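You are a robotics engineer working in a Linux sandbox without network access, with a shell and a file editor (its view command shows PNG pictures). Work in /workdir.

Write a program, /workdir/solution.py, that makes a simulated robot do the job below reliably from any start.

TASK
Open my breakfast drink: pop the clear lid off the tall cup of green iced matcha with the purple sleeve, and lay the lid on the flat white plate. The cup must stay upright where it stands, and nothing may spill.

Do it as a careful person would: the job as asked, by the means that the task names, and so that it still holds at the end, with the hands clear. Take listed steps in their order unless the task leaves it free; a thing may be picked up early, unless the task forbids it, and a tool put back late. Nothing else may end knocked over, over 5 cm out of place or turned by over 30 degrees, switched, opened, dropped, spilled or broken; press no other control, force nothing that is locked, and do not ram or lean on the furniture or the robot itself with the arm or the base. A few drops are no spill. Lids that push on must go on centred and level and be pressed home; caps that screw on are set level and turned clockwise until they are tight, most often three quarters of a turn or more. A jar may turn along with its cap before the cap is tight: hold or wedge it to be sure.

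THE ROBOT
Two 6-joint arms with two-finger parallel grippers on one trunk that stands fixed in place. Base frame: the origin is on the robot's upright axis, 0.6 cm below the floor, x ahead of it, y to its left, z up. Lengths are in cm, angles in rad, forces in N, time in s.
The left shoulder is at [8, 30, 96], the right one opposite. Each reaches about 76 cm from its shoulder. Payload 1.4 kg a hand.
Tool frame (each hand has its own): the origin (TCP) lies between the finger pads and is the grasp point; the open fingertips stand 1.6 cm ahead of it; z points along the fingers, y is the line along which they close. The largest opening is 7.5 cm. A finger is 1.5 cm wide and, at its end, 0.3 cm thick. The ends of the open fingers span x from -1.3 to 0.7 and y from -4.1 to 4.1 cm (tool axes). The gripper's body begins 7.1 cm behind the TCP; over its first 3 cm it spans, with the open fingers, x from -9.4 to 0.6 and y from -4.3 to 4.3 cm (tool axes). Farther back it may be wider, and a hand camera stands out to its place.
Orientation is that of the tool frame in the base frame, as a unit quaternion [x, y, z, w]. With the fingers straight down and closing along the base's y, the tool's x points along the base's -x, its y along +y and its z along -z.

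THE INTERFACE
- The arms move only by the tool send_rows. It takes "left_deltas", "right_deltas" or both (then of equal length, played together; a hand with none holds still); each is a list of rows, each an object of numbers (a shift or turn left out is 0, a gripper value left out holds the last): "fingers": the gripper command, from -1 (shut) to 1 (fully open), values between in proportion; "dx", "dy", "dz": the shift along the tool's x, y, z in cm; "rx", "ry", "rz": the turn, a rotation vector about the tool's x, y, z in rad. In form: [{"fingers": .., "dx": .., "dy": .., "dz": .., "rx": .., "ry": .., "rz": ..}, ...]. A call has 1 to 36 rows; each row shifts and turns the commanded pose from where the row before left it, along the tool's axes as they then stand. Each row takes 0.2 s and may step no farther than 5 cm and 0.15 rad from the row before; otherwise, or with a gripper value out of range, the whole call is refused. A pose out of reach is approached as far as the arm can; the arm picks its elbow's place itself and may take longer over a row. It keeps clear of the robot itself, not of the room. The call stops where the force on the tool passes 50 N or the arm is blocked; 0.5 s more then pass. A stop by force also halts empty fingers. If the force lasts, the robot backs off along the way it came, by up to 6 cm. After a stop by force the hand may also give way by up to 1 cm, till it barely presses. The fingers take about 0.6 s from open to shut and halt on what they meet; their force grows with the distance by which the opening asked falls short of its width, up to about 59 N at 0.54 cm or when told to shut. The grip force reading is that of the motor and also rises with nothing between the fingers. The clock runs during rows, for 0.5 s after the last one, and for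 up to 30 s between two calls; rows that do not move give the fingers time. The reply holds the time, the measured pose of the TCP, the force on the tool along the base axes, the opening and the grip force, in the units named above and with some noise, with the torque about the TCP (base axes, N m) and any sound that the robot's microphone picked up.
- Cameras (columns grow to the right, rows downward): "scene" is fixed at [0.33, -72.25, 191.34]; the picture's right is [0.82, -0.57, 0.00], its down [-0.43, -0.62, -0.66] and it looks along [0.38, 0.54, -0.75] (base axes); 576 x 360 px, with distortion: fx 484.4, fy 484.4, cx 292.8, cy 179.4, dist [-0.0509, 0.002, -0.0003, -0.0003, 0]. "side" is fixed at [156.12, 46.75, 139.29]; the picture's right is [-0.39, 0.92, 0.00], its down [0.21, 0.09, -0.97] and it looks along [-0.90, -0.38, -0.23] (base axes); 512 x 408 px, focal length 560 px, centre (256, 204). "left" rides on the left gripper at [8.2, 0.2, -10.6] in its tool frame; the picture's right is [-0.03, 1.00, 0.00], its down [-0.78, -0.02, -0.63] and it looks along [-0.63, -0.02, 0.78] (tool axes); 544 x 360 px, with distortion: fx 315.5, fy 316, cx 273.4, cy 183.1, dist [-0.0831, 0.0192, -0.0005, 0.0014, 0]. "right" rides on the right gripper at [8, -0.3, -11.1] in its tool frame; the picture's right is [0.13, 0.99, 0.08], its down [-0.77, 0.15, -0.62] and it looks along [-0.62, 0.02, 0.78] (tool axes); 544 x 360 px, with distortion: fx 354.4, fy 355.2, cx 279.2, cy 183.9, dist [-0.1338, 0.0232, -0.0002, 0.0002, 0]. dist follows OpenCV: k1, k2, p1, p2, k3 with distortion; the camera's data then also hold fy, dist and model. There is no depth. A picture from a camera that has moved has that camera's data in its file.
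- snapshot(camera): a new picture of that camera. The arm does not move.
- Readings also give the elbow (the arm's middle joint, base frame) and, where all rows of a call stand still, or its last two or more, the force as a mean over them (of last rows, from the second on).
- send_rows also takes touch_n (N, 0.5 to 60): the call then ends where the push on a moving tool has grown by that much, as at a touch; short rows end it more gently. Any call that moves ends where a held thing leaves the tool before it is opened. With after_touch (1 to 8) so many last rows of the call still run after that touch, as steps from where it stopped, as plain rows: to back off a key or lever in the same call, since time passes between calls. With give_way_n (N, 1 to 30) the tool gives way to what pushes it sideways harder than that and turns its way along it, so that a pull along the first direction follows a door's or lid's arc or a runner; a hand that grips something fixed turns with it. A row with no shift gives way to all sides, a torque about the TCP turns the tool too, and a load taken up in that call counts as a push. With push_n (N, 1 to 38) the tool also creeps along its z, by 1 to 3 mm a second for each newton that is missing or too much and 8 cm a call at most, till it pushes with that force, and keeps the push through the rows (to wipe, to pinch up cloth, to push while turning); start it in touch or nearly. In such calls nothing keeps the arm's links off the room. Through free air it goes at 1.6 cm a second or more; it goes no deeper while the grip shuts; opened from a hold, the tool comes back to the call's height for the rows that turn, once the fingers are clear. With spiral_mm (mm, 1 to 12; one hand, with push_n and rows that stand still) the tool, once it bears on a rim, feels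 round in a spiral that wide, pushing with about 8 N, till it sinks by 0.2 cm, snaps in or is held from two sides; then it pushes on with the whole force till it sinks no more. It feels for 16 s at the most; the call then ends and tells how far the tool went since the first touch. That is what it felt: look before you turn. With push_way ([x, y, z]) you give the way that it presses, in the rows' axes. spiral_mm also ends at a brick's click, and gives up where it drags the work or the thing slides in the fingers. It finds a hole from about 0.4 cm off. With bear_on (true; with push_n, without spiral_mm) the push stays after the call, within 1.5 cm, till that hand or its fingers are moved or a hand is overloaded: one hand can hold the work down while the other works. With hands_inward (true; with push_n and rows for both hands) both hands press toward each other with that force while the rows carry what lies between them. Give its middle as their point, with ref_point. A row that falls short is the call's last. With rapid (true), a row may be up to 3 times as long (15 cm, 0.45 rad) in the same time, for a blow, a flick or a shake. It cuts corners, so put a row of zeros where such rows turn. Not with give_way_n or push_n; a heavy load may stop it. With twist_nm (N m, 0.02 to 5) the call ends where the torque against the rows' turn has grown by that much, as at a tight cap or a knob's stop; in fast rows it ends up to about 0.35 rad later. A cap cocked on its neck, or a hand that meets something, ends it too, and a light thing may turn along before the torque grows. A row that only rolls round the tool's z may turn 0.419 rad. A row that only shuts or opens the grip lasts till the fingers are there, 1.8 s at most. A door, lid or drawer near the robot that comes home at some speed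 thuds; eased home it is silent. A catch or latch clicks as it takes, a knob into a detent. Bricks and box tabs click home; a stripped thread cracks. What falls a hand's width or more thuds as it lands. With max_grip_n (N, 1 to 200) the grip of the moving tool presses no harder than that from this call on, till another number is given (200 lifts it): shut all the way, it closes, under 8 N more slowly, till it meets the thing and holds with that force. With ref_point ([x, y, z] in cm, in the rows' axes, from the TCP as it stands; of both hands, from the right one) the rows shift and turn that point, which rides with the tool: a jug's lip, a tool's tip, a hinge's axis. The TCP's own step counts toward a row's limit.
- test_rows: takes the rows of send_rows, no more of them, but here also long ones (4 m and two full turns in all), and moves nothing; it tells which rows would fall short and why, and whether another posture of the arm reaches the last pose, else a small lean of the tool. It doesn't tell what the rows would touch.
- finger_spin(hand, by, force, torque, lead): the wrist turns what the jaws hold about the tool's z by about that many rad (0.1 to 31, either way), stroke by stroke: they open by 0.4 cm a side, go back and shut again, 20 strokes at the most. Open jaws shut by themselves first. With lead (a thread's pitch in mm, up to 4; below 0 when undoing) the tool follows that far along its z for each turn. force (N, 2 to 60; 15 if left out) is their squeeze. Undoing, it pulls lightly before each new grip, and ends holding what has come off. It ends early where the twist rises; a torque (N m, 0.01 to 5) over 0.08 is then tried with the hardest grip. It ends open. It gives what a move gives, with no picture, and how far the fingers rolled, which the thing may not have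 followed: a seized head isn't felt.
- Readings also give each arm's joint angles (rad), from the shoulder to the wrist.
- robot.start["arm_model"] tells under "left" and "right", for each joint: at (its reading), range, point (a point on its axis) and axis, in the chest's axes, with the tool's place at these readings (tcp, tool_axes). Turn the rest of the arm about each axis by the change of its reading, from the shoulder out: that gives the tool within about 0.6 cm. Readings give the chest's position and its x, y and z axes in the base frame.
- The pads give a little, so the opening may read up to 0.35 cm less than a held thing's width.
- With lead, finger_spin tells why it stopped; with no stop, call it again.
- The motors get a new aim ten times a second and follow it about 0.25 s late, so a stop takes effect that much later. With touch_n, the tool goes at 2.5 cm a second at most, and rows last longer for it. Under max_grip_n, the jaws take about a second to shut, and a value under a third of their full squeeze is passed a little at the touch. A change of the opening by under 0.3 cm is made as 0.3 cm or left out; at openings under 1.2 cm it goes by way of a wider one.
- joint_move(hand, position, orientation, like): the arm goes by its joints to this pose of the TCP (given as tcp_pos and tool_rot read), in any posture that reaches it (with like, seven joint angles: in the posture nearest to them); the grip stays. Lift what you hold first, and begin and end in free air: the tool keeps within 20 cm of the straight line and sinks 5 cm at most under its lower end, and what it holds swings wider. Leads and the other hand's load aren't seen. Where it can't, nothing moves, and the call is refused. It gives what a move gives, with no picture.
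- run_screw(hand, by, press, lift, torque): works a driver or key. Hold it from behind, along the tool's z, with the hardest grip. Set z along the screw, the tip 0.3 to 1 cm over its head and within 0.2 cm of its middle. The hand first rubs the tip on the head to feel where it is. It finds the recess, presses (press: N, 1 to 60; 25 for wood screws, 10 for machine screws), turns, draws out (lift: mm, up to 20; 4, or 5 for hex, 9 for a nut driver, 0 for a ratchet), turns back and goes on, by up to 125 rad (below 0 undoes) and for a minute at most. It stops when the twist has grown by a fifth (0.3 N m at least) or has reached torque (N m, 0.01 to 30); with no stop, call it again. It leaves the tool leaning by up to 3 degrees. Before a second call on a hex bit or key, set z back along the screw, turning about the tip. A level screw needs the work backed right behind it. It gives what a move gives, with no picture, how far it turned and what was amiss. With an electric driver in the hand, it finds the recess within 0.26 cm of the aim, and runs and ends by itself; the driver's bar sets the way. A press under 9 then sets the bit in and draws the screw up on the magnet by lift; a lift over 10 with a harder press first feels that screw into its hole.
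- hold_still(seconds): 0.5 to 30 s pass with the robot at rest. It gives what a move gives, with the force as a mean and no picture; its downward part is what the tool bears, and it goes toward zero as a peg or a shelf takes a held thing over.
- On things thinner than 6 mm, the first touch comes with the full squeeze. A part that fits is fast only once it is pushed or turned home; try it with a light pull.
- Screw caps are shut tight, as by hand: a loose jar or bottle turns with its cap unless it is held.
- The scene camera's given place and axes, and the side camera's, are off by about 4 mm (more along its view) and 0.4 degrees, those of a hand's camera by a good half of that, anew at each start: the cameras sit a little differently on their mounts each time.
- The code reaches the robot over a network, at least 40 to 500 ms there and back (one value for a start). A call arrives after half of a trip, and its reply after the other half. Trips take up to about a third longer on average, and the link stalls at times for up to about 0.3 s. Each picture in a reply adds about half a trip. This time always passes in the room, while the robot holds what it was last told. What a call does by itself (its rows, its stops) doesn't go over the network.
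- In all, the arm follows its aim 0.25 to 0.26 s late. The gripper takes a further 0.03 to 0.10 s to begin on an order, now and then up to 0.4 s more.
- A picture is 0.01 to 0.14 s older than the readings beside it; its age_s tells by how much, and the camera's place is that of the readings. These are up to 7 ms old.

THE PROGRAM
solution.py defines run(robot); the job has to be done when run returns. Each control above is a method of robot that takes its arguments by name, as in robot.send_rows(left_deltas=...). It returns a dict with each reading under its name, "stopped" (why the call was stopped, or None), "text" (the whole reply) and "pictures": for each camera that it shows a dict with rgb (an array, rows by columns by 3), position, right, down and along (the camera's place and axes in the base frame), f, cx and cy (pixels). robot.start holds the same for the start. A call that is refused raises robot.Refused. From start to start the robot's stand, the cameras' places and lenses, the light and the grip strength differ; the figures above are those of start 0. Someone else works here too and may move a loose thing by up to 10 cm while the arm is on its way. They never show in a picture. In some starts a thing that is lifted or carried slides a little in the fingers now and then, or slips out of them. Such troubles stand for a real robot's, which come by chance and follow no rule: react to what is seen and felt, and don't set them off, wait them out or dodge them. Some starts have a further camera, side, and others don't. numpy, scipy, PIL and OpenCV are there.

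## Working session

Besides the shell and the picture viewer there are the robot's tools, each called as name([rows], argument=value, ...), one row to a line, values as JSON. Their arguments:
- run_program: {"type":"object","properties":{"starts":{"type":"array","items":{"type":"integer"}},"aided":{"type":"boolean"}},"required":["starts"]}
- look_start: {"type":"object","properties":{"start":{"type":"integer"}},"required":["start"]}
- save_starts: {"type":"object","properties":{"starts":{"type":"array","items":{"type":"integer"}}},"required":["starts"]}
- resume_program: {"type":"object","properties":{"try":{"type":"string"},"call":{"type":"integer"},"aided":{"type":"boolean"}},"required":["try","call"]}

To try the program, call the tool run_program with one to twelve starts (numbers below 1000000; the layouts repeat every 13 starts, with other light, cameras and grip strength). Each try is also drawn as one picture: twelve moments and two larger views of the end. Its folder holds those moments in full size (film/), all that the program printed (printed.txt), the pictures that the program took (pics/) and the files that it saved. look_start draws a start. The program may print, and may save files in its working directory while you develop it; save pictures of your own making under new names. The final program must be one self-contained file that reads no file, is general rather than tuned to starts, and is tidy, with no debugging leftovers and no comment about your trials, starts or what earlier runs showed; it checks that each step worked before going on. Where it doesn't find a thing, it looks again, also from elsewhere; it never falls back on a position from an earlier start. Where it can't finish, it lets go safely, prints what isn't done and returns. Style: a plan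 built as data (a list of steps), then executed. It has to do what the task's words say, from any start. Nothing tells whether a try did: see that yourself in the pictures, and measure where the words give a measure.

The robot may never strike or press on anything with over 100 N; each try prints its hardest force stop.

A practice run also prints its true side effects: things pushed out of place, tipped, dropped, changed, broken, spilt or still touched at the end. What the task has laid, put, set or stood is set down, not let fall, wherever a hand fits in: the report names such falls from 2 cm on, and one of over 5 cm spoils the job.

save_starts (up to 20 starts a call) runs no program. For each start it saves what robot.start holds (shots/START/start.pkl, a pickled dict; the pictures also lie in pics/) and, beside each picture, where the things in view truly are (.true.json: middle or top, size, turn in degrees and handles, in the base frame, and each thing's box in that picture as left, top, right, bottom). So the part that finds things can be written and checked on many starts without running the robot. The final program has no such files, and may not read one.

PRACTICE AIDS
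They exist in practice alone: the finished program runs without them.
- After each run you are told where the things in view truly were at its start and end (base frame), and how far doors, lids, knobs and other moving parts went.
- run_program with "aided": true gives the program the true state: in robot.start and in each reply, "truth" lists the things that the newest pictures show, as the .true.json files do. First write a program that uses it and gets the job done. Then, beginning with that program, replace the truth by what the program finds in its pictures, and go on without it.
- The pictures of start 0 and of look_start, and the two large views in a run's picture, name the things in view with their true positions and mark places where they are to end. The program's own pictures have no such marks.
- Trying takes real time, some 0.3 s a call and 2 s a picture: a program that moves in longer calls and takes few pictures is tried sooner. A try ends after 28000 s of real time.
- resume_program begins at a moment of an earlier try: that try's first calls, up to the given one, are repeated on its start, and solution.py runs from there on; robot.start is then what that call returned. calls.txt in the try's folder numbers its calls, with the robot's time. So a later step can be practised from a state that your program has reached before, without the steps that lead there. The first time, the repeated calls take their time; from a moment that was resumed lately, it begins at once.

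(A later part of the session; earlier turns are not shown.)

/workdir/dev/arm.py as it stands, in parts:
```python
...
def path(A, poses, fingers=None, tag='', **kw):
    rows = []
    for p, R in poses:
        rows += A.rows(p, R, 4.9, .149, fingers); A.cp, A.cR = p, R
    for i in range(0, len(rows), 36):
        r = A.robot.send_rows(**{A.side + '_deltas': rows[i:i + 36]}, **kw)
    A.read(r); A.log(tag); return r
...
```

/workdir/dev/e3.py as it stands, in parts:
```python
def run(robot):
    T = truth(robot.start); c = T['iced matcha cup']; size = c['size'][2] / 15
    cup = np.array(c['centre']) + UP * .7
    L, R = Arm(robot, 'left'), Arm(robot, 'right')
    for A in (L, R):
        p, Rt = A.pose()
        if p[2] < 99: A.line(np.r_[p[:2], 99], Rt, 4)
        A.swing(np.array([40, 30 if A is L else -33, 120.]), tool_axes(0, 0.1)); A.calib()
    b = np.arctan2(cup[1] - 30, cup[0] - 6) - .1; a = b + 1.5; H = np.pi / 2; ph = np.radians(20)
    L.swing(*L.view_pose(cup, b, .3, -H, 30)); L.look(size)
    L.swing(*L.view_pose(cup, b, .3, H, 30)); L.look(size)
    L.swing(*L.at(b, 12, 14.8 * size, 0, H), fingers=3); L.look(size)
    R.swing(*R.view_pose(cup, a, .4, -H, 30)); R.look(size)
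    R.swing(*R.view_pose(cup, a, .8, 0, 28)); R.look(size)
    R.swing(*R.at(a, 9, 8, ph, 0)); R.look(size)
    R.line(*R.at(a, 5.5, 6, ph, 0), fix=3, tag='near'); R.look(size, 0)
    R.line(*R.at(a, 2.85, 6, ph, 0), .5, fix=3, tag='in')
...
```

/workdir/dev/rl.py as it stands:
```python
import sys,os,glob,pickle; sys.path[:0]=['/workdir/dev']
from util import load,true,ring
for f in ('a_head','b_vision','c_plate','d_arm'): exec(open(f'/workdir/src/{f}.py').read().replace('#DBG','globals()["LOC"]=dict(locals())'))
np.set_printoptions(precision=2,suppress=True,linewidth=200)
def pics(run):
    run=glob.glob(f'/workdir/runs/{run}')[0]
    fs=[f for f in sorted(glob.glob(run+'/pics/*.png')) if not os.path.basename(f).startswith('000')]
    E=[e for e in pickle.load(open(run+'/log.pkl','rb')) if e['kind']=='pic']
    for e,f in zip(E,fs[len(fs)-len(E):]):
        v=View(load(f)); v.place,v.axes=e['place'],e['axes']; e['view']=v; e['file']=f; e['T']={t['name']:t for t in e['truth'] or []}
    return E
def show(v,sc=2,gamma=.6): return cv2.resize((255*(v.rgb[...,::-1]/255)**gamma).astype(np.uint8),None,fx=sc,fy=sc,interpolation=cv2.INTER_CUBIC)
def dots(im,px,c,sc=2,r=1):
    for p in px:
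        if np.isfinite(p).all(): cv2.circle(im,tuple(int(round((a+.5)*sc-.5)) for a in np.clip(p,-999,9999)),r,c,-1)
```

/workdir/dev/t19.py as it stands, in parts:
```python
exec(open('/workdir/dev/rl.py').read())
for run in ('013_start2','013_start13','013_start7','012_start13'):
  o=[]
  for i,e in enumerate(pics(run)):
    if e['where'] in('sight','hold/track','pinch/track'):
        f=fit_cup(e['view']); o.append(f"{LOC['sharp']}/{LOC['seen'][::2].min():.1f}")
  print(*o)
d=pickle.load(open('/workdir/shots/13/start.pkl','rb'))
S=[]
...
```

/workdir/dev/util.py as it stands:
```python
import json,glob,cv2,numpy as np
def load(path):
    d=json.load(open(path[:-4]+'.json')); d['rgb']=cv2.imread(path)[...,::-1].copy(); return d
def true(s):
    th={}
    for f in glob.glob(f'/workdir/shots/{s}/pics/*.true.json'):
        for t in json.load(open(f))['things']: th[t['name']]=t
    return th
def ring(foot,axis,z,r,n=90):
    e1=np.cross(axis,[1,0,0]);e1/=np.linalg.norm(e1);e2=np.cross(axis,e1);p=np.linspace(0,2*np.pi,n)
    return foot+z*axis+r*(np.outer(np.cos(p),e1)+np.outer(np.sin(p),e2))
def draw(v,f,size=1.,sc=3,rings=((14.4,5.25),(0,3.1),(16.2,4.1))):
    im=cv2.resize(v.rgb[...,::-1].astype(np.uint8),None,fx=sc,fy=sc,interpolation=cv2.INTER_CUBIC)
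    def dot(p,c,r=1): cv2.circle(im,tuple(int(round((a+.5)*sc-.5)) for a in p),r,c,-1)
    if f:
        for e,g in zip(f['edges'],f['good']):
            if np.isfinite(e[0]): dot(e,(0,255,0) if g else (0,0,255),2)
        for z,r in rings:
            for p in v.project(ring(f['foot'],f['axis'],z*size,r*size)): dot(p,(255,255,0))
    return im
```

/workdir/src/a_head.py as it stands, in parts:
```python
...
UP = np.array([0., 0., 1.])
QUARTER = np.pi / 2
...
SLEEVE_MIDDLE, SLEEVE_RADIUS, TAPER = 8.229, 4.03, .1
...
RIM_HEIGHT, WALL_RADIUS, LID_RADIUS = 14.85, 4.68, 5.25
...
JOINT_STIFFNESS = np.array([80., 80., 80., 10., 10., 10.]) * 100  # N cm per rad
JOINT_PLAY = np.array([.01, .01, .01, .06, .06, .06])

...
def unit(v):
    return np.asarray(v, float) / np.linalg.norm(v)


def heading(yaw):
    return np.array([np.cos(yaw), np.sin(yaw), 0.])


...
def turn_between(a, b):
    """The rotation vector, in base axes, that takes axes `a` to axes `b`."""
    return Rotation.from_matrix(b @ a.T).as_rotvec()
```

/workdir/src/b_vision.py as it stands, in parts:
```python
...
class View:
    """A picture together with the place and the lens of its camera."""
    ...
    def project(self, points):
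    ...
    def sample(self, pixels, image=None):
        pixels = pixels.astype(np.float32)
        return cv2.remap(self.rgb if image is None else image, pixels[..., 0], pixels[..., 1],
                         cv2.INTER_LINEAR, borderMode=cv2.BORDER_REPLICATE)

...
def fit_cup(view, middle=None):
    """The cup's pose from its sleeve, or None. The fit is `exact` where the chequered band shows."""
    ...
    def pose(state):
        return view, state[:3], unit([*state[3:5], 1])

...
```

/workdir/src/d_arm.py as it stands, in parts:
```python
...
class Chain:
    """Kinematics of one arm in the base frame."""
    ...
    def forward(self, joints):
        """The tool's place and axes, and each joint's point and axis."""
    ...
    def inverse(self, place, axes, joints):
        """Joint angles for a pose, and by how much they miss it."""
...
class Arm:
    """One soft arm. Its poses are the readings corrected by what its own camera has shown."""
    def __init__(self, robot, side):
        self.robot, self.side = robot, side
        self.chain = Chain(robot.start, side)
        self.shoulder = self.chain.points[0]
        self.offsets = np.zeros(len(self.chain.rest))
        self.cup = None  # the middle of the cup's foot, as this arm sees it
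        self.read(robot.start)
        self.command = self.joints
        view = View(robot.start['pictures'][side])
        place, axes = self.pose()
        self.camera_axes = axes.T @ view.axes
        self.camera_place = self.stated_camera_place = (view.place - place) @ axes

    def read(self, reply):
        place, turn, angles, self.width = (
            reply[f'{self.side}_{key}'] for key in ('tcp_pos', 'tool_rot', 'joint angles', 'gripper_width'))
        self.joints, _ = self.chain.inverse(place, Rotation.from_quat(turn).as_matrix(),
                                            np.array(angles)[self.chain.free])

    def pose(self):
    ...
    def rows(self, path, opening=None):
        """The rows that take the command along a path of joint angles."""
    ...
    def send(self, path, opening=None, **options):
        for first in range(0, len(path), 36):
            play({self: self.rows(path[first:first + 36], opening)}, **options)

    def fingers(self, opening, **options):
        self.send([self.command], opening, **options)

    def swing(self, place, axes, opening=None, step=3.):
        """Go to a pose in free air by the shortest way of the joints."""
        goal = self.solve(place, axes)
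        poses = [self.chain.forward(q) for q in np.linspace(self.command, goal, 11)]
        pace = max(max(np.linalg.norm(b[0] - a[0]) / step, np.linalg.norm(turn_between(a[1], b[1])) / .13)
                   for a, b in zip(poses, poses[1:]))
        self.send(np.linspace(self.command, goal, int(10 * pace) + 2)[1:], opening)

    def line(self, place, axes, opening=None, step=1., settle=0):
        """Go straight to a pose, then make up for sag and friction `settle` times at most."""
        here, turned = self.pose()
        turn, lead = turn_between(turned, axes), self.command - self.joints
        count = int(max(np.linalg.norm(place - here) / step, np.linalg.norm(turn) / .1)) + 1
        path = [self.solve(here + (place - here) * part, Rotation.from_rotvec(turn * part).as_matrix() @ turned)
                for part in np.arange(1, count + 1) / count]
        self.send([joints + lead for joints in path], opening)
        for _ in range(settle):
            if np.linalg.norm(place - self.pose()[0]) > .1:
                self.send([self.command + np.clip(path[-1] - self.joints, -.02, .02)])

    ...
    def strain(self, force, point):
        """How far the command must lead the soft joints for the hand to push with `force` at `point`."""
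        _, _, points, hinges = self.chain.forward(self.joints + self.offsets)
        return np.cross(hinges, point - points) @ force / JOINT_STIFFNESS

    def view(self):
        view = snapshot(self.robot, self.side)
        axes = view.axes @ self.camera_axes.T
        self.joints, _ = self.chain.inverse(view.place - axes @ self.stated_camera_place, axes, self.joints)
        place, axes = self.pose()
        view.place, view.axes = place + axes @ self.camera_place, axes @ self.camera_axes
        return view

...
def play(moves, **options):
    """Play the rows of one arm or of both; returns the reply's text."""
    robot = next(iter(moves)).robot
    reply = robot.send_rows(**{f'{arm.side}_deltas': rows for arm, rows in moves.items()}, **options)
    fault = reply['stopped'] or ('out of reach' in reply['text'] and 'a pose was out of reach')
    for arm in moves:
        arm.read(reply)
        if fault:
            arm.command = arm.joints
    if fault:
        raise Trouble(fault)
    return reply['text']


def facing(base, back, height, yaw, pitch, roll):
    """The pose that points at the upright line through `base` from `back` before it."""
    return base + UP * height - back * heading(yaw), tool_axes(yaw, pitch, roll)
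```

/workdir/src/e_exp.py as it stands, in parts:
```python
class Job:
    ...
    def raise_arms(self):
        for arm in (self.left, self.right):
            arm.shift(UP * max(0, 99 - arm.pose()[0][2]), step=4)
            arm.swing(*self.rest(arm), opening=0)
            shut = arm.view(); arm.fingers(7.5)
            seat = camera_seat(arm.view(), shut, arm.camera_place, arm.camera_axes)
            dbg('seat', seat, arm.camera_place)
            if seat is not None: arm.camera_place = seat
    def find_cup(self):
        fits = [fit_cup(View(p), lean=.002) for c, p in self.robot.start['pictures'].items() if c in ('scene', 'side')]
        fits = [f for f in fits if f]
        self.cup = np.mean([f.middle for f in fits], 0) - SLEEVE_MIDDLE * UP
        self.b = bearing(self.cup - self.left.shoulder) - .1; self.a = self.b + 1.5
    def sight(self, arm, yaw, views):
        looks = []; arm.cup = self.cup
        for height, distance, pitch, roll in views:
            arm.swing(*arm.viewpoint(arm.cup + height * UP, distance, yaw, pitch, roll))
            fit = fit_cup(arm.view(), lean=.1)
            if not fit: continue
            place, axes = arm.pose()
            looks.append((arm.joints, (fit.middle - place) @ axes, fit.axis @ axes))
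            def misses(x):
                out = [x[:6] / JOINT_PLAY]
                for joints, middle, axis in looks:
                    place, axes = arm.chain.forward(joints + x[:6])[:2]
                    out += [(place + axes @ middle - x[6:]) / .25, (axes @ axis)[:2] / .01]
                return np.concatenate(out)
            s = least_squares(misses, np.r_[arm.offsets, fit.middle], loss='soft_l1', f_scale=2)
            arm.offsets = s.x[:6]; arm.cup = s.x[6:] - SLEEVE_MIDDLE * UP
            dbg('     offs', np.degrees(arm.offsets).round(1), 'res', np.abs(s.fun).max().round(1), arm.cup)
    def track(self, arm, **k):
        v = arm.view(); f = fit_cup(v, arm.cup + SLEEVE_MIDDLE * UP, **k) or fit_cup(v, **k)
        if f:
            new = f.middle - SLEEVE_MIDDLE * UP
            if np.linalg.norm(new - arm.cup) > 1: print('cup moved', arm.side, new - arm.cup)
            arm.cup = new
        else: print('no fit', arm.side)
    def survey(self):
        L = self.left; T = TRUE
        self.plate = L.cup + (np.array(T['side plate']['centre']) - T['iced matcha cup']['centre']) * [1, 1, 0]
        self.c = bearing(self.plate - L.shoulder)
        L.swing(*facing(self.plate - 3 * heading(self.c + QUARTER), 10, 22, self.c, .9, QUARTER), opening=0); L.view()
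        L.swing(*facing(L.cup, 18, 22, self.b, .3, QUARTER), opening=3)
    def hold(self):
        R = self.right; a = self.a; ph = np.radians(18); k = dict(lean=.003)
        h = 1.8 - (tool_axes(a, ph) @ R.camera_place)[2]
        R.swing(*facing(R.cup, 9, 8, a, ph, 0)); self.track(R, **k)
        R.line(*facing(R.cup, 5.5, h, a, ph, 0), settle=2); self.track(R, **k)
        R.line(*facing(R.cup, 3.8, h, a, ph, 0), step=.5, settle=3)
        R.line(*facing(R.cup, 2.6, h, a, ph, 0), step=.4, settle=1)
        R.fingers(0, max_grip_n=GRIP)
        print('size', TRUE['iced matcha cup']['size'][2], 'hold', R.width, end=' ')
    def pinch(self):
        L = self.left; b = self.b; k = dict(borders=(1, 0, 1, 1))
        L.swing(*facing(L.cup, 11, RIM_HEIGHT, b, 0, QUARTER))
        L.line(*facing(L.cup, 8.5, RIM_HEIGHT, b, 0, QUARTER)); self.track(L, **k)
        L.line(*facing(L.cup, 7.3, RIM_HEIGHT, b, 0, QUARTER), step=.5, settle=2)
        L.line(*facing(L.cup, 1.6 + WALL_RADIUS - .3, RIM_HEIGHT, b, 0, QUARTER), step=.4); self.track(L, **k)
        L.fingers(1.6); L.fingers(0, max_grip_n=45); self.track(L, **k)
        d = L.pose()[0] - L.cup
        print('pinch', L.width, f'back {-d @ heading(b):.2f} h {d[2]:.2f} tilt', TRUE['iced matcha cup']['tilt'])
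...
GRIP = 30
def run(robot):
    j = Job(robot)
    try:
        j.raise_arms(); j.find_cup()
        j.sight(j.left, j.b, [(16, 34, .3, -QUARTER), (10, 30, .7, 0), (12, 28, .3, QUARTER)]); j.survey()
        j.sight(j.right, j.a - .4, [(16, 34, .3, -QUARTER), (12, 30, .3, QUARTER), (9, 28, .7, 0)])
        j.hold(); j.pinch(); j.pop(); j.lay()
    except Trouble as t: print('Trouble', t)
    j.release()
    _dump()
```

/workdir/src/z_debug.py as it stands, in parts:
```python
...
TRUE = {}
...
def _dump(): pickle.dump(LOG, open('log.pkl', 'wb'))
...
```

```bash
cd /workdir/src; python3 - <<'E'
s=open('d_arm.py').read()
s=s.replace("""        self.read(robot.start)
        self.command""","""        self.joints, self.way = self.chain.rest, 0  # `way` is the sense of each joint's last motion
        self.read(robot.start)
        self.command""")
s=s.replace("""        self.joints, _ = self.chain.inverse(place, Rotation.from_quat(turn).as_matrix(),
                                            np.array(angles)[self.chain.free])
""","""        joints, _ = self.chain.inverse(place, Rotation.from_quat(turn).as_matrix(), np.array(angles)[self.chain.free])
        self.joints, self.way = joints, np.clip(self.way + (joints - self.joints) / .005, -1, 1)
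""")
s=s.replace("        turn, lead = turn_between(turned, axes), self.command - self.joints\n","        turn = turn_between(turned, axes)\n")
s=s.replace("""        self.send([joints + lead for joints in path], opening)
""","""        lead = self.command - self.joints + JOINT_DRAG * (np.tanh((path[-1] - self.joints) / .01) - self.way)
        self.send([joints + lead for joints in path], opening)
""")
s=s.replace("np.clip(path[-1] - self.joints, -.02, .02)","np.clip(.8 * (path[-1] - self.joints), -.02, .02)")
s=s.replace("""    fault = reply['stopped'] or ('out of reach' in reply['text'] and 'a pose was out of reach')
""","""    fault = reply['stopped'] or ('out of reach' in reply['text'] and 'a pose was out of reach')
""")
open('d_arm.py','w').write(s)
s=open('a_head.py').read()
s=s.replace("JOINT_PLAY =","JOINT_DRAG = np.array([.0025, .002, .0045, .005, .0045, .005])\nJOINT_PLAY =")
open('a_head.py','w').write(s)
s=open('e_exp.py').read()
s=s.replace(", lean=.002","").replace(", lean=.1","").replace("k = dict(lean=.003)","k = {}").replace("k = dict(borders=(1, 0, 1, 1))","k = {}")
s=s.replace("distance, yaw, pitch, roll))","distance, yaw, pitch, roll), opening=0)")
s=s.replace("[(16, 34, .3, -QUARTER), (10, 30, .7, 0), (12, 28, .3, QUARTER)]","[(16, 32, .3, -QUARTER), (11, 30, .7, 0), (13, 28, .3, QUARTER)]")
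s=s.replace("ph = np.radians(18)","ph = np.radians(20)").replace("R.swing(*facing(R.cup, 9, 8, a, ph, 0))","R.swing(*facing(R.cup, 9, 8, a, ph, 0), opening=7.5)").replace("facing(R.cup, 3.8,","facing(R.cup, 4.2,").replace("facing(R.cup, 2.6,","facing(R.cup, 2.9,")
s=s.replace("        if f:\n","        if f and f.exact:\n")
s=s[:s.index("def run(")]
open('e_exp.py','w').write(s)
open('x_prep.py','w').write('''def run(robot):
    j = Job(robot)
    j.raise_arms(); j.find_cup()
    j.sight(j.left, j.b, [(16, 32, .3, -QUARTER), (11, 30, .7, 0), (13, 28, .3, QUARTER)]); j.survey()
    j.sight(j.right, j.a - .4, [(16, 32, .3, -QUARTER), (13, 30, .3, QUARTER), (11, 28, .7, 0)])
    j.hold(); save(j); _dump()
''')
open('z_debug.py','a').write('''def save(j):
    def arm(a): return {**{k: v for k, v in a.__dict__.items() if k != 'robot'}, 'chain': a.chain.__dict__}
    pickle.dump(({k: arm(v) if isinstance(v, Arm) else v for k, v in j.__dict__.items() if k != 'robot'}, TRUE), open('state.pkl', 'wb'))
def restore(robot):
    import base64
    best = None
    for s in STATES:
        d, T = pickle.loads(base64.b64decode(s)); j = Job.__new__(Job); j.__dict__.update(d, robot=robot)
        for n in ('left', 'right'):
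            a = Arm.__new__(Arm); a.__dict__.update(d[n], robot=robot); a.chain = Chain.__new__(Chain); a.chain.__dict__.update(d[n]['chain']); setattr(j, n, a)
        e = sum(np.linalg.norm(a.chain.forward(a.joints)[0] - robot.start[a.side + '_tcp_pos']) for a in (j.left, j.right))
        if best is None or e < best[0]: best = e, j, T
    TRUE.update(best[2]); return best[1]
''')
E
cat > mk <<'E'
#!/bin/sh
# mk "job files" [run dirs with state.pkl]
cd /workdir/src; cat a_head.py b_vision.py c_*.py d_arm.py $1 z_debug.py > ../solution.py; shift
python3 -c "
import sys,base64
if sys.argv[1:]: print('STATES =',[base64.b64encode(open('/workdir/runs/'+f+'/state.pkl','rb').read()) for f in sys.argv[1:]])" "$@" >> ../solution.py
python3 -m py_compile ../solution.py
E
./mk "e_exp.py x_prep.py"
```

```text
(no output)
```

run_program(starts=[2], aided=true)

```text
start 2: the program ran to its end; ended at 67 s after 38 calls; force stops 0; side effects: drink is still touched; picture: runs/014_start2/film.png
truly, at the start (base frame, cm): iced matcha cup middle [64.5, -21.2, 97.9], turned 84.0 degrees; fork middle [51.9, -32.6, 72.1], turned 174.0 degrees; fork middle [52.3, -28.7, 72.1], turned 174.0 degrees; fork middle [52.8, -24.8, 72.1], turned 174.0 degrees; cutlery tray middle [53.4, -18.9, 72.4], turned 84.0 degrees; towel drawer middle [66.0, 39.4, 73.5], slid to 0.0 (shut 0.0, open 37.3); spoon middle [54.2, -11.6, 71.9], turned 174.0 degrees; side plate middle [60.4, 4.0, 91.4], turned 84.0 degrees; cutlery drawer middle [56.4, -15.8, 73.5], slid to 3.39 (shut 0.0, open 37.3); spoon middle [54.8, -6.3, 71.9], turned 174.0 degrees; sip lid middle [64.5, -21.2, 105.5], turned 84.0 degrees; white rose middle [83.2, 18.8, 93.3], turned 50.0 degrees; white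 rose middle [82.2, 25.9, 92.1], turned 96.0 degrees; chia pudding cup middle [71.0, -46.6, 94.1], turned 99.0 degrees; pudding lid middle [71.0, -46.6, 97.7], turned 99.0 degrees
truly, at the end (base frame, cm): iced matcha cup middle [64.5, -21.2, 97.9], turned 84.0 degrees; sip lid middle [64.5, -21.2, 105.5], turned 84.0 degrees; glass vase middle [79.1, -27.7, 102.0], turned 48.0 degrees; cutlery drawer middle [56.4, -15.8, 73.5], slid to 3.39 (shut 0.0, open 37.3); side plate middle [60.4, 4.0, 91.4], turned 84.0 degrees; chia pudding cup middle [71.0, -46.6, 94.1], turned 99.0 degrees; pudding lid middle [71.0, -46.6, 97.7], turned 99.0 degrees; cutlery tray middle [53.4, -18.9, 72.4], turned 84.0 degrees; fork middle [52.8, -24.8, 72.1], turned 174.0 degrees; spoon middle [53.6, -17.0, 71.9], turned 174.0 degrees; fork middle [52.3, -28.7, 72.1], turned 174.0 degrees; paper straw middle [85.8, -7.9, 90.8], turned -168.0 degrees; fork middle [51.9, -32.6, 72.1], turned 174.0 degrees; spoon middle [54.2, -11.6, 71.9], turned 174.0 degrees; flower food bottle middle [93.3, -12.5, 95.1], turned 44.0 degrees; green cap middle [93.3, -12.5, 99.3], turned 44.0 degrees
truly, parts that move: towel drawer slides from 0 (shut) to 373 (open) mm: 0 at the start, 0 to 0 on the way, 0 at the end; cutlery drawer slides from 0 (shut) to 373 (open) mm: 33.9 at the start, 33.9 to 33.9 on the way, 33.9 at the end
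size 14.8 hold 6.56
```

```bash
cd /workdir; sed -n '/ l sight/,$p' runs/014_start2/dbg.txt | grep -v ' pic \| sight p' | cut -c1-110; tail -n 2 runs/014_start2/calls.txt | cut -c1-150; grep ' l pop' runs/013_start2/dbg.txt | cut -c1-110;  sed -n '/ l lay/,$p' runs/013_start7/dbg.txt | cut -c1-110
```

```text
     cup [ 64.66 -21.89  93.  ] lean[-0.3  5.2] True
     offs [ 0.   0.1  0.1  3.7  1.2 -3.2] res 1.1 [ 64.5  -20.54  90.59]
     cup [ 64.43 -20.87  90.6 ] lean[-0.  -0.7] True
     offs [-0.   0.1  0.1  3.5 -0.2 -3.6] res 1.1 [ 63.99 -21.34  90.73]
     cup [ 63.64 -21.42  90.78] lean[-0.4  0.1] True
     offs [ 0.   0.1  0.   3.7 -0.3 -3.6] res 1.1 [ 63.79 -21.39  90.69]
32.4 l survey p[ 49.64   5.64 111.71] e[ 0.25  0.14 -0.98] pit53 F[ 3. -2.  2.] w0.0 g44.7 
35.2 l survey p[ 51.92  -8.15 111.91] e[ 0.38  0.05 -0.78] pit18 F[ 4. -5.  2.] w3.01 g0.0 
     cup [ 65.26 -20.45  87.36] lean[ 4.  -0.2] True
     offs [-0.  -0.1 -0.1 -3.8 -0.5  0.4] res 1.1 [ 66.67 -20.34  89.84]
     cup [ 66.89 -20.91  89.89] lean[ 0.2 -0.7] True
     offs [-0.   0.1 -0.1 -4.   0.1  0.1] res 1.2 [ 66.95 -21.01  89.81]
     cup [ 66.96 -21.1   90.02] lean[ 0.1 -0.2] True
     offs [-0.   0.1 -0.1 -4.1  0.5  0.2] res 1.2 [ 67.04 -21.25  89.87]
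52.5 r hold p[ 59.98 -26.85  98.46] e[-0.05  0.04  0.58] pit20 F[1. 0. 3.] w7.5 g0.1 
     cup [ 66.75 -21.23  90.16] lean[0.1 0.2] True
55.1 r hold p[ 62.34 -24.48  95.65] e[-0.36  0.06  0.25] pit20 F[-6. -1. -1.] w7.5 g0.1 
56.2 r hold p[ 62.62 -24.61  95.69] e[-0.17  0.08  0.25] pit20 F[-3.  1.  1.] w7.5 g0.1 
57.3 r hold p[ 62.64 -24.65  95.73] e[-0.02  0.09  0.28] pit20 F[-1.  0.  2.] w7.5 g0.0 
     cup [ 66.7  -21.13  90.26] lean[-0.   0.3] True
59.5 r hold p[ 63.21 -23.91  95.67] e[-0.13 -0.12  0.31] pit20 F[-6.  0.  0.] w7.5 g0.0 
60.5 r hold p[ 63.46 -23.63  95.78] e[-0.06  0.05  0.32] pit20 F[-6.  0.  0.] w7.5 g0.1 
61.6 r hold p[ 63.46 -23.65  95.78] e[-0.03  0.13  0.3 ] pit20 F[-4. -0. -1.] w7.5 g0.1 
62.7 r hold p[ 63.47 -23.81  95.73] e[0.01 0.07 0.23] pit20 F[-7.  1. -2.] w7.5 g0.0 
64.4 r hold p[ 64.19 -22.99  96.  ] e[-0.24 -0.06  0.43] pit20 F[-9.  0. -0.] w7.5 g0.0 
65.5 r hold p[ 64.42 -22.91  95.75] e[-0.22 -0.01  0.34] pit20 F[-6. -1. -1.] w7.5 g0.1 
67.0 r hold p[ 64.41 -22.89  95.72] e[-0.22  0.01  0.31] pit20 F[-5.  0.  0.] w6.56 g25.3 
37 65.5 s send_rows
38 67.0 s send_rows
82.0 l pop p[ 59.35 -17.29 106.26] e[ 0.17  0.49 -0.52] pit-1 F[-12.  13.   0.] w0.94 g38.0 
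83.3 l pop p[ 59.4  -17.26 106.39] e[ 0.3   0.44 -1.94] pit-1 F[-7.  7. -1.] w0.91 g39.4 
84.8 l pop p[ 59.41 -17.27 106.39] e[ 0.42  0.33 -3.49] pit-1 F[-6.  6. -0.] w0.91 g40.6 
86.2 l pop p[ 59.42 -17.22 106.57] e[ 0.57  0.24 -4.86] pit-1 F[-6.  7. -4.] w0.9 g40.5 
87.5 l pop p[ 59.45 -17.2  106.59] e[ 0.78  0.08 -6.38] pit-1 F[-6.  7. -3.] w0.9 g40.8 
89.2 l pop p[ 59.42 -17.17 106.67] e[ 0.96 -0.1  -7.83] pit-1 F[-3.  5. -4.] w0.88 g41.2 
91.0 l pop p[ 59.46 -17.17 106.75] e[ 1.25 -0.35 -9.27] pit-1 F[-6.  7. -5.] w0.86 g41.5 
92.8 l pop p[ 59.53 -17.14 106.84] e[  1.6   -0.59 -10.69] pit-2 F[-6.  6. -6.] w0.83 g42.9 
94.5 l pop p[ 58.27 -16.28 117.33] e[ 0.65 -0.05 -1.71] pit-19 F[ 2. -1. -2.] w0.74 g0.2 ['heard: pop']
92.9 l lay p[ 40.34   6.75 106.46] e[ 0.05 -0.37  0.26] pit34 F[ 3. -4.  2.] w0.65 g51.2 
  pic 17 left lay cup[56.1,-17.8,96.8]t0 lid[44.7,6.0,101.9]t55 pl[50.9,7.5,90.4]t0
95.8 l lay p[47.03  6.62 99.75] e[-0.03 -0.1   0.43] pit6 F[-0. -1.  3.] w0.65 g50.5 
  pic 18 left lay cup[56.1,-17.8,96.8]t0 lid[53.1,5.0,97.4]t27 pl[50.9,7.5,90.4]t0
97.5 l lay p[47.11  6.73 97.25] e[ 0.07 -0.15  0.34] pit6 F[-2.  1.  4.] w0.65 g51.0 
98.4 l lay p[47.12  6.75 97.25] e[ 0.08 -0.13  0.34] pit6 F[ 0. -0.  3.] w0.65 g51.0 
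99.7 l lay p[46.73  6.92 96.31] e[ 0.1  -0.12  0.31] pit6 F[-1. -0.  2.] w0.65 g51.3 
  pic 19 side lay cup[56.1,-17.8,96.7]t0 lid[52.8,5.4,93.9]t27 pl[50.9,7.5,90.4]t0
101.4 l lay p[46.2   7.26 95.4 ] e[ 0.14 -0.09  0.38] pit5 F[ 1.  0. -1.] w0.65 g51.6 
  pic 20 side lay cup[56.1,-17.8,96.7]t0 lid[52.3,5.7,93.0]t27 pl[50.9,7.5,90.4]t0
103.0 l lay p[46.01  7.28 95.56] e[ 0.42 -0.29  1.51] pit7 F[ 2. -0. -5.] w0.65 g50.8 
  pic 21 side lay cup[56.1,-17.8,96.7]t0 lid[52.2,5.9,93.1]t28 pl[50.8,7.6,90.4]t0
105.3 l lay p[45.82  7.48 95.38] e[ 0.95 -0.57  3.32] pit11 F[0. 0. 1.] w0.61 g49.8 
  pic 22 side lay cup[56.1,-17.8,96.7]t0 lid[52.0,6.0,93.1]t27 pl[50.7,7.6,90.4]t0
107.9 l lay p[45.36  7.72 93.55] e[ 1.38 -0.86  4.09] pit18 F[0. 2. 1.] w0.63 g49.8 
  pic 23 side lay cup[56.1,-17.8,96.7]t0 lid[51.8,6.3,92.1]t15 pl[50.9,7.5,90.4]t0
110.0 l lay p[45.3   8.02 92.04] e[ 1.76 -0.82  4.12] pit23 F[-1.  1.  4.] w0.61 g49.2 
  pic 24 side lay cup[56.1,-17.8,96.7]t0 lid[51.7,6.3,91.4]t6 pl[51.1,7.4,90.4]t0
  pic 25 left lay cup[56.1,-17.8,96.7]t0 lid[51.7,6.3,91.4]t6 pl[51.1,7.4,90.4]t0
111.7 l lay p[45.26  7.99 91.91] e[ 1.73 -0.85  3.99] pit24 F[-1.  1.  4.] w1.56 g0.1 
  pic 26 side lay cup[56.1,-17.8,96.7]t0 lid[51.5,6.2,91.6]t8 pl[50.9,7.4,91.0]t8
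114.2 l lay p[42.75  9.24 91.97] e[ 1.58 -0.93  2.78] pit26 F[ 2. -0.  2.] w1.58 g0.1 
  pic 27 side lay cup[56.1,-17.8,96.7]t0 lid[49.0,7.4,91.4]t6 pl[48.4,8.7,90.8]t6
117.0 l lay p[41.36 10.36 96.32] e[ 0.03  0.3  -0.7 ] pit33 F[ 2.  0. -3.] w1.61 g0.1 
119.0 l lay p[ 40.45   7.16 111.16] e[ 0.16  0.05 -0.04] pit51 F[-2.  4. -4.] w0.0 g31.1 
  pic 28 left lay cup[56.1,-17.8,96.7]t0 lid[48.0,7.5,90.9]t0 pl[47.4,8.8,90.4]t0
120.5 r release p[ 53.87 -17.7   95.45] e[ 0.04 -0.5   0.23] pit18 F[-1. -1.  2.] w7.5 g0.1 
122.4 r release p[ 51.84 -18.9   95.61] e[0.41 0.08 0.35] pit17 F[ 6.  1. -1.] w7.5 g0.0 
124.7 r release p[ 46.72 -22.27 100.35] e[0.16 0.17 0.1 ] pit18 F[4. 1. 0.] w7.5 g0.0 
  pic 29 right release cup[55.5,-18.0,96.7]t0 lid[48.0,7.5,90.9]t0 pl[47.4,8.8,90.4]t0
```

```bash
cd /workdir/src; cat > x_try.py <<'E'
PITCH, PUSH, PINCH, FWD, HOLDBACK = 16, .35, 45, 0., 0.
def run(robot):
    j = restore(robot); L, R = j.left, j.right; b = j.b; ph = np.radians(PITCH)
    def at(r):
        p, A = facing(L.cup, r - .5 * np.sin(ph), RIM_HEIGHT, b, ph, QUARTER); return p - 1.6 * A[:, 2], A
    def tip():
        p, A = L.pose(); d = p + 1.6 * A[:, 2] - L.cup; return f'r {-d @ heading(b):.2f} h {d[2]:.2f} w {L.width}'
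    L.swing(*at(9.4)); L.line(*at(6.9)); j.track(L)
    L.line(*at(5.7), step=.5, settle=2)
    L.line(*at(WALL_RADIUS - PUSH), step=.4); L.fingers(1.6); j.track(L); print('in', tip())
    L.fingers(0, max_grip_n=PINCH); j.track(L); print('pinch', tip())
    dl = L.strain(UP + FWD * heading(b), L.cup + 14.5 * UP - 5 * heading(b)); dr = R.strain(-UP - HOLDBACK * heading(b), R.cup - 3 * heading(b))
    easy = R.command; z0 = L.pose()[0][2]; W = []
    R.send([R.command + dr])
    try:
        for i in range(30):
            t = play({L: L.rows([L.command + dl * k * .5 for k in (1, 2)]), R: R.rows([R.command + dr * k * .4 for k in (1, 2)])})
            W.append(L.width)
            if L.pose()[0][2] - z0 > 2.5: break
            if i == 5: j.track(L); print('pull6', tip())
        print('pop' in t, W)
        R.send(np.linspace(R.command, easy, i // 2 + 3)[1:])
    except Trouble as e: print(e)
    L.view(); print('lid', TRUE['sip lid']['centre'], TRUE['sip lid']['tilt'], 'pitch', round(-np.degrees(np.arcsin(L.pose()[1][2, 2]))), tip())
    save(j); _dump()
E
./mk "e_exp.py x_try.py" 014_start2
```

```text
(no output)
```

resume_program(try="014_start2", call=38, aided=true)

```text
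start 2: the program ran to its end; ended at 99 s after 25 calls; force stops 0; side effects: drink is still touched; drink/cap is still touched; picture: runs/015_start2/film.png
truly, at the start (base frame, cm): iced matcha cup middle [64.5, -21.2, 97.9], turned 84.0 degrees; fork middle [51.9, -32.6, 72.1], turned 174.0 degrees; fork middle [52.3, -28.7, 72.1], turned 174.0 degrees; fork middle [52.8, -24.8, 72.1], turned 174.0 degrees; cutlery tray middle [53.4, -18.9, 72.4], turned 84.0 degrees; towel drawer middle [66.0, 39.4, 73.5], slid to 0.0 (shut 0.0, open 37.3); spoon middle [54.2, -11.6, 71.9], turned 174.0 degrees; side plate middle [60.4, 4.0, 91.4], turned 84.0 degrees; cutlery drawer middle [56.4, -15.8, 73.5], slid to 3.39 (shut 0.0, open 37.3); spoon middle [54.8, -6.3, 71.9], turned 174.0 degrees; sip lid middle [64.5, -21.2, 105.5], turned 84.0 degrees; white rose middle [83.2, 18.8, 93.3], turned 50.0 degrees; white rose middle [82.2, 25.9, 92.1], turned 96.0 degrees; chia pudding cup middle [71.0, -46.6, 94.1], turned 99.0 degrees; pudding lid middle [71.0, -46.6, 97.7], turned 99.0 degrees
truly, at the end (base frame, cm): iced matcha cup middle [65.0, -21.3, 98.0], turned 78.0 degrees; sip lid middle [64.8, -22.0, 120.7], turned 76.0 degrees; glass vase middle [79.1, -27.7, 102.0], turned 48.0 degrees; cutlery drawer middle [56.4, -15.8, 73.5], slid to 3.39 (shut 0.0, open 37.3); chia pudding cup middle [71.0, -46.6, 94.1], turned 99.0 degrees; pudding lid middle [71.0, -46.6, 97.7], turned 99.0 degrees; cutlery tray middle [53.4, -18.9, 72.4], turned 84.0 degrees; fork middle [52.8, -24.8, 72.1], turned 174.0 degrees; fork middle [52.3, -28.7, 72.1], turned 174.0 degrees; spoon middle [53.6, -17.0, 71.9], turned 174.0 degrees; side plate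 middle [60.4, 4.0, 91.4], turned 84.0 degrees; paper straw middle [85.8, -7.9, 90.8], turned -168.0 degrees; fork middle [51.9, -32.6, 72.1], turned 174.0 degrees; spoon middle [54.2, -11.6, 71.9], turned 174.0 degrees; flower food bottle middle [93.3, -12.5, 95.1], turned 44.0 degrees; green cap middle [93.3, -12.5, 99.3], turned 44.0 degrees
truly, parts that move: towel drawer slides from 0 (shut) to 373 (open) mm: 0 at the start, 0 to 0 on the way, 0 at the end; cutlery drawer slides from 0 (shut) to 373 (open) mm: 33.9 at the start, 33.9 to 33.9 on the way, 33.9 at the end
in r 4.60 h 15.66 w 1.71
pinch r 4.92 h 15.45 w 0.58
pull6 r 4.92 h 15.49 w 0.58
True [0.58, 0.58, 0.58, 0.58, 0.58, 0.58, 0.58, 0.58, 0.58, 0.58]
lid [64.8, -22.0, 120.7] 10 pitch -5 r 5.74 h 28.75 w 0.58
```

```bash
cd /workdir; grep -v ' r  p' runs/015_start2/dbg.txt | cut -c1-105 | sed -n '5,18p;24,40p'; cat > dev/zoom.py <<'E'
import sys,glob,cv2,numpy as np
# zoom.py x0 y0 x1 y1 scale files
x0,y0,x1,y1=map(int,sys.argv[1:5]);sc=float(sys.argv[5])
g=lambda i:(255*(i/255.)**.7).astype(np.uint8)
cv2.imwrite('/workdir/v/a.png',np.hstack([cv2.resize(g(cv2.imread(f))[y0:y1,x0:x1],None,fx=sc,fy=sc,interpolation=cv2.INTER_CUBIC) for f in sys.argv[6:]]))
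E
python3 dev/zoom.py 170 0 330 240 2.8 $(ls runs/015_start2/pics/*left.png | tail -n 4)
```

```text
72.4 l  p[ 58.8  -16.36 105.81] e[0.04 0.3  0.76] pit16 F[-9. 10. -2.] w3.01 g0.1 
73.5 l  p[ 58.73 -16.54 105.68] e[0.07 0.35 0.64] pit16 F[-10.  11.  -2.] w3.01 g0.0 
74.6 l  p[ 58.64 -16.66 105.83] e[0.02 0.32 0.69] pit16 F[-10.   9.  -3.] w3.01 g0.0 
76.8 l  p[ 59.69 -17.37 106.31] e[0.   0.49 1.21] pit16 F[-8.  8. -1.] w3.01 g0.0 
78.3 l  p[ 59.85 -17.46 106.84] e[0.16 0.4  1.75] pit14 F[-5.  7. -1.] w1.71 g6.5 
  pic 1 left track cup[64.9,-21.5,98.0]t3 lid[65.2,-21.8,105.6]t3 pl[60.4,4.0,91.4]t0
     cup [ 63.81 -22.16  90.77] lean[ 2.  -2.7] True
80.5 l  p[ 59.92 -17.33 106.74] e[0.23 0.53 1.64] pit15 F[-9. 10. -0.] w0.58 g57.2 
  pic 2 left track cup[65.1,-21.7,98.1]t5 lid[65.6,-22.2,105.7]t5 pl[60.4,4.0,91.4]t0
     cup [ 64.   -22.35  90.88] lean[ 3.8 -4.3] True
83.6 l  p[ 59.95 -17.34 106.85] e[0.17 0.59 0.24] pit15 F[ 2. -2.  1.] w0.58 g56.5 
84.9 l  p[ 60.   -17.34 106.87] e[ 0.17  0.62 -1.27] pit15 F[-11.  12.  -3.] w0.58 g57.0 
86.2 l  p[ 60.02 -17.33 107.01] e[ 0.17  0.63 -2.66] pit15 F[-4.  4. -1.] w0.58 g57.2 
87.5 l  p[ 60.02 -17.31 107.05] e[ 0.18  0.62 -4.16] pit15 F[-10.  10.  -5.] w0.58 g57.1 
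93.3 l  p[ 60.16 -17.31 107.4 ] e[ 0.71  0.15 -9.99] pit14 F[-6.  6. -9.] w0.58 g56.6 
94.7 l  p[ 60.15 -17.29 107.42] e[  0.89  -0.04 -11.5 ] pit14 F[-5.  6. -8.] w0.58 g56.5 
96.5 l  p[ 59.36 -16.9  120.01] e[ 0.31  0.13 -0.44] pit-5 F[-1.  2.  0.] w0.58 g57.1 ['heard: pop']
  pic 4 left  cup[65.0,-21.3,98.0]t2 lid[64.8,-22.0,120.7]t10 pl[60.4,4.0,91.4]t0
```

View /workdir/v/a.png

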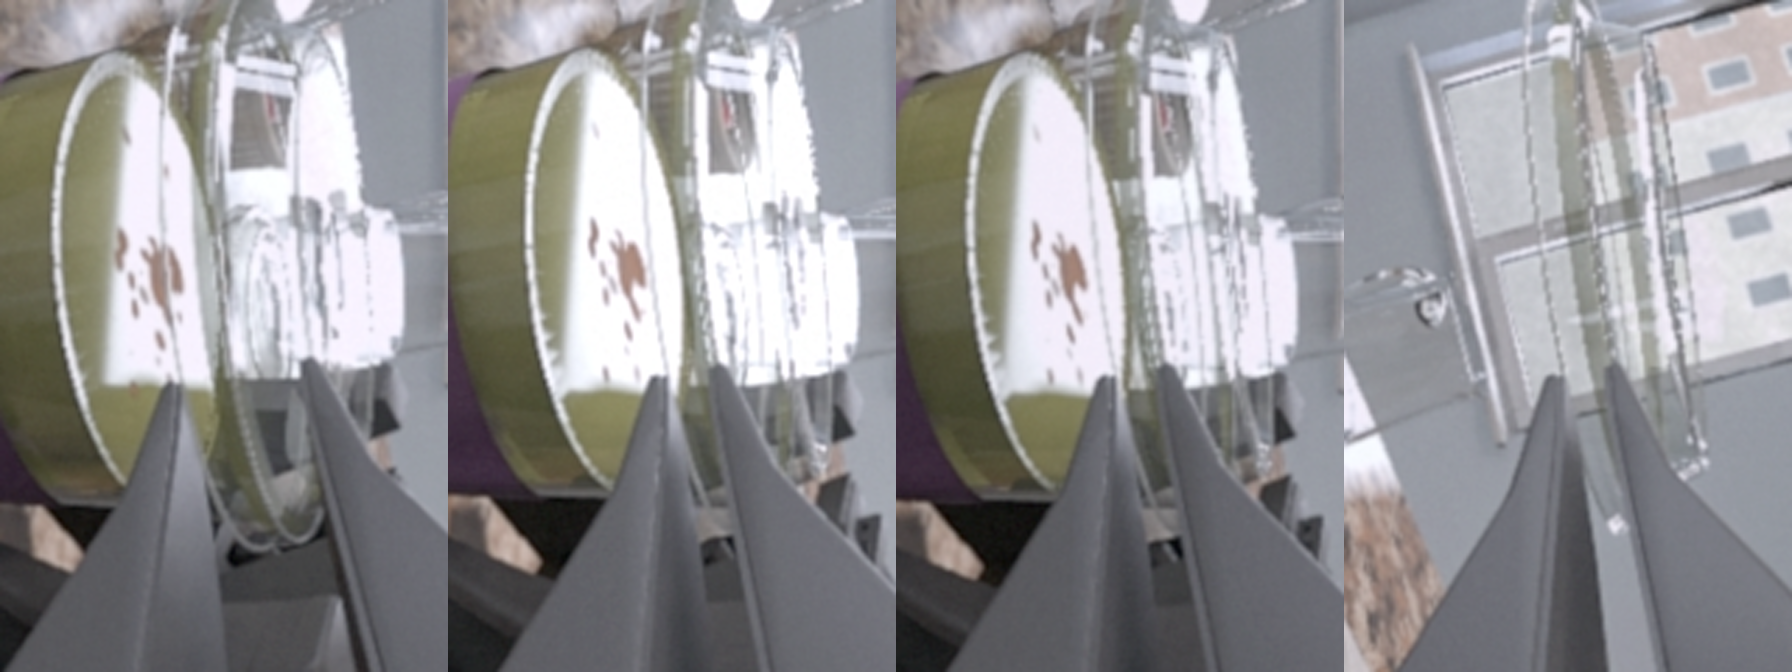

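```bash
cd /workdir; cat > dev/t20.py <<'E'
exec(open('/workdir/dev/rl.py').read())
# rectified profile: plane through the axis, facing the camera (silhouette-corrected)
ims=[]
for fn,sg in (('008_start13/pics/022_left.png',1),(glob.glob('runs/013_start13/pics/*_left.png') and pics('013_start13')[13]['file'][14:],1),(pics('015_start2')[0]['file'][14:],1)):
    v=View(load('/workdir/runs/'+fn));f=fit_cup(v)
    t=v.place-f.middle;rt=unit(np.cross(f.axis,t));fr=np.cross(rt,f.axis);d=t@fr;print(d,t@f.axis+SLEEVE_MIDDLE)
    Rr,H=np.meshgrid(np.arange(3,6,.00625),np.arange(17,12.5,-.00625));a=np.arccos(Rr/d)
    P=f.middle+(H-SLEEVE_MIDDLE)[...,None]*f.axis+Rr[...,None]*(np.cos(a)[...,None]*fr+sg*np.sin(a)[...,None]*rt)
    im=(255*(v.sample(v.project(P))[...,::-1]/255)**.8).astype(np.uint8).copy()
    for h in (13,14,15,16):
        for r in (4,4.5,5,5.5): cv2.circle(im,(int((r-3)*160),int((17-h)*160)),2,(0,0,255),-1)
        cv2.putText(im,str(h),(0,int((17-h)*160)),0,.6,(0,0,255))
    ims.append(im)
cv2.imwrite('/workdir/v/a.png',np.hstack(ims))
# scale from all looks
d=pickle.load(open('/workdir/shots/13/start.pkl','rb'))
for run in ('014_start2','013_start2','013_start13','013_start7','012_start13'):
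  P=pics(run)
  for side in ('left','right'):
    K=Chain(d,side);looks=[]
    for e in P[:14]:
        if e['cam']==side and e['where'] in('sight','hold/track','pinch/track'):
            f=fit_cup(e['view'])
            if f and f.exact: A=K.forward(e['q']+e['offs'])[1];looks.append((e['q'],e['cp'],(f.middle-e['place'])@A,f.axis@A))
    def res(x):
        o=[x[:6]/JOINT_PLAY]
        for q,cp,m,a in looks:
            p,A=K.forward(q+x[:6])[:2];o+=[(p+A@(cp+x[9]*m)-x[6:9])/.25,(A@a)[:2]/.008]
        return np.concatenate(o)
    s=least_squares(res,np.r_[np.zeros(6),60,-18,100,1]);print(run,side,len(looks),s.x[9].round(3),np.sqrt(np.linalg.inv(s.jac.T@s.jac)[9,9]).round(3),round(P[0]['T']['iced matcha cup']['size'][2]/15,3),P[0]['T']['sip lid']['size'])
E
python3 dev/t20.py
```

```text
24.271888123747424 16.118447329028413
21.68663088059533 15.211486402729843
20.798405033439497 19.45515774674614
014_start2 left 3 0.986 0.01 0.987 [10.3, 10.3, 1.8]
014_start2 right 5 0.981 0.008 0.987 [10.3, 10.3, 1.8]
013_start2 left 4 0.983 0.01 0.987 [10.3, 10.3, 1.8]
013_start2 right 5 0.983 0.007 0.987 [10.3, 10.3, 1.8]
013_start13 left 4 1.0 0.009 1.0 [10.5, 10.5, 1.8]
013_start13 right 5 0.996 0.008 1.0 [10.5, 10.5, 1.8]
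013_start7 left 2 0.941 0.04 0.98 [10.2, 10.2, 1.8]
013_start7 right 5 0.975 0.009 0.98 [10.2, 10.2, 1.8]
012_start13 left 3 1.003 0.01 1.0 [10.5, 10.5, 1.8]
012_start13 right 5 0.996 0.008 1.0 [10.5, 10.5, 1.8]
```

View /workdir/v/a.png

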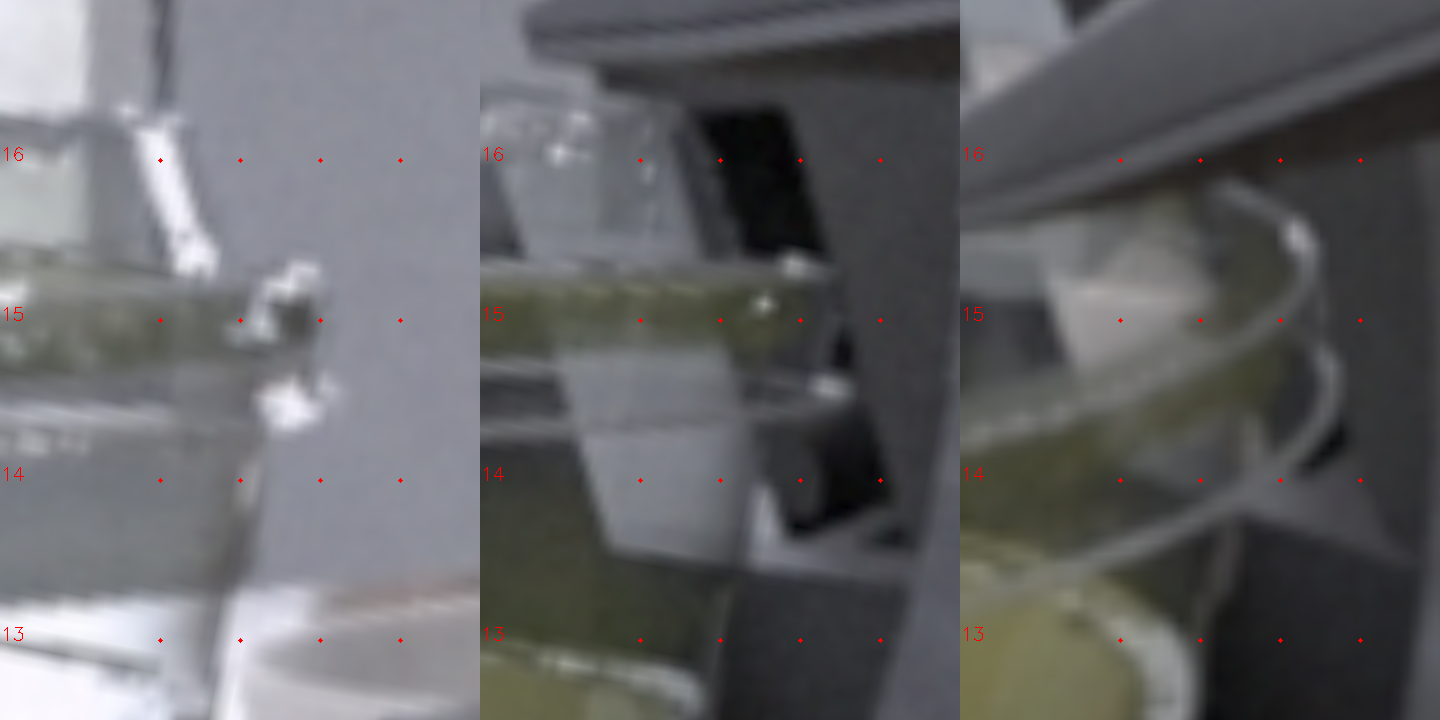

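```bash
cd /workdir/src; cat > x_probe.py <<'E'
def run(robot):
    j = restore(robot); L, R = j.left, j.right; b = j.b; size = .985
    def rim():
        v = L.view(); f = fit_cup(v, L.cup + SLEEVE_MIDDLE * UP)
        return v.place + size * (f.middle + (14.9 - SLEEVE_MIDDLE) * f.axis - v.place)
    def at(r): return facing(c, r + 1.6, 0, b, 0, QUARTER)
    def tip(c):
        p, A = L.pose(); d = p + 1.6 * A[:, 2] - c; return f'r {-d @ heading(b):.2f} l {d @ heading(b + QUARTER):.2f} h {d[2]:.2f}'
    c = L.cup + 14.9 * UP
    L.swing(*at(9.4)); L.line(*at(6.9)); c = rim()
    L.line(*at(6.0), step=.5, settle=2, opening=2.2)
    for r in np.arange(5.7, 4.4, -.15):
        L.line(*at(r), step=.5); a = tip(c)
        L.fingers(0, max_grip_n=8); w = L.width; print(f'{r:.2f}', a, '|', tip(c), '|', tip(rim()), 'w', w, TRUE['sip lid']['centre'])
        L.fingers(2.2)
    _dump()
E
./mk "e_exp.py x_probe.py" 014_start2
```

```text
(no output)
```

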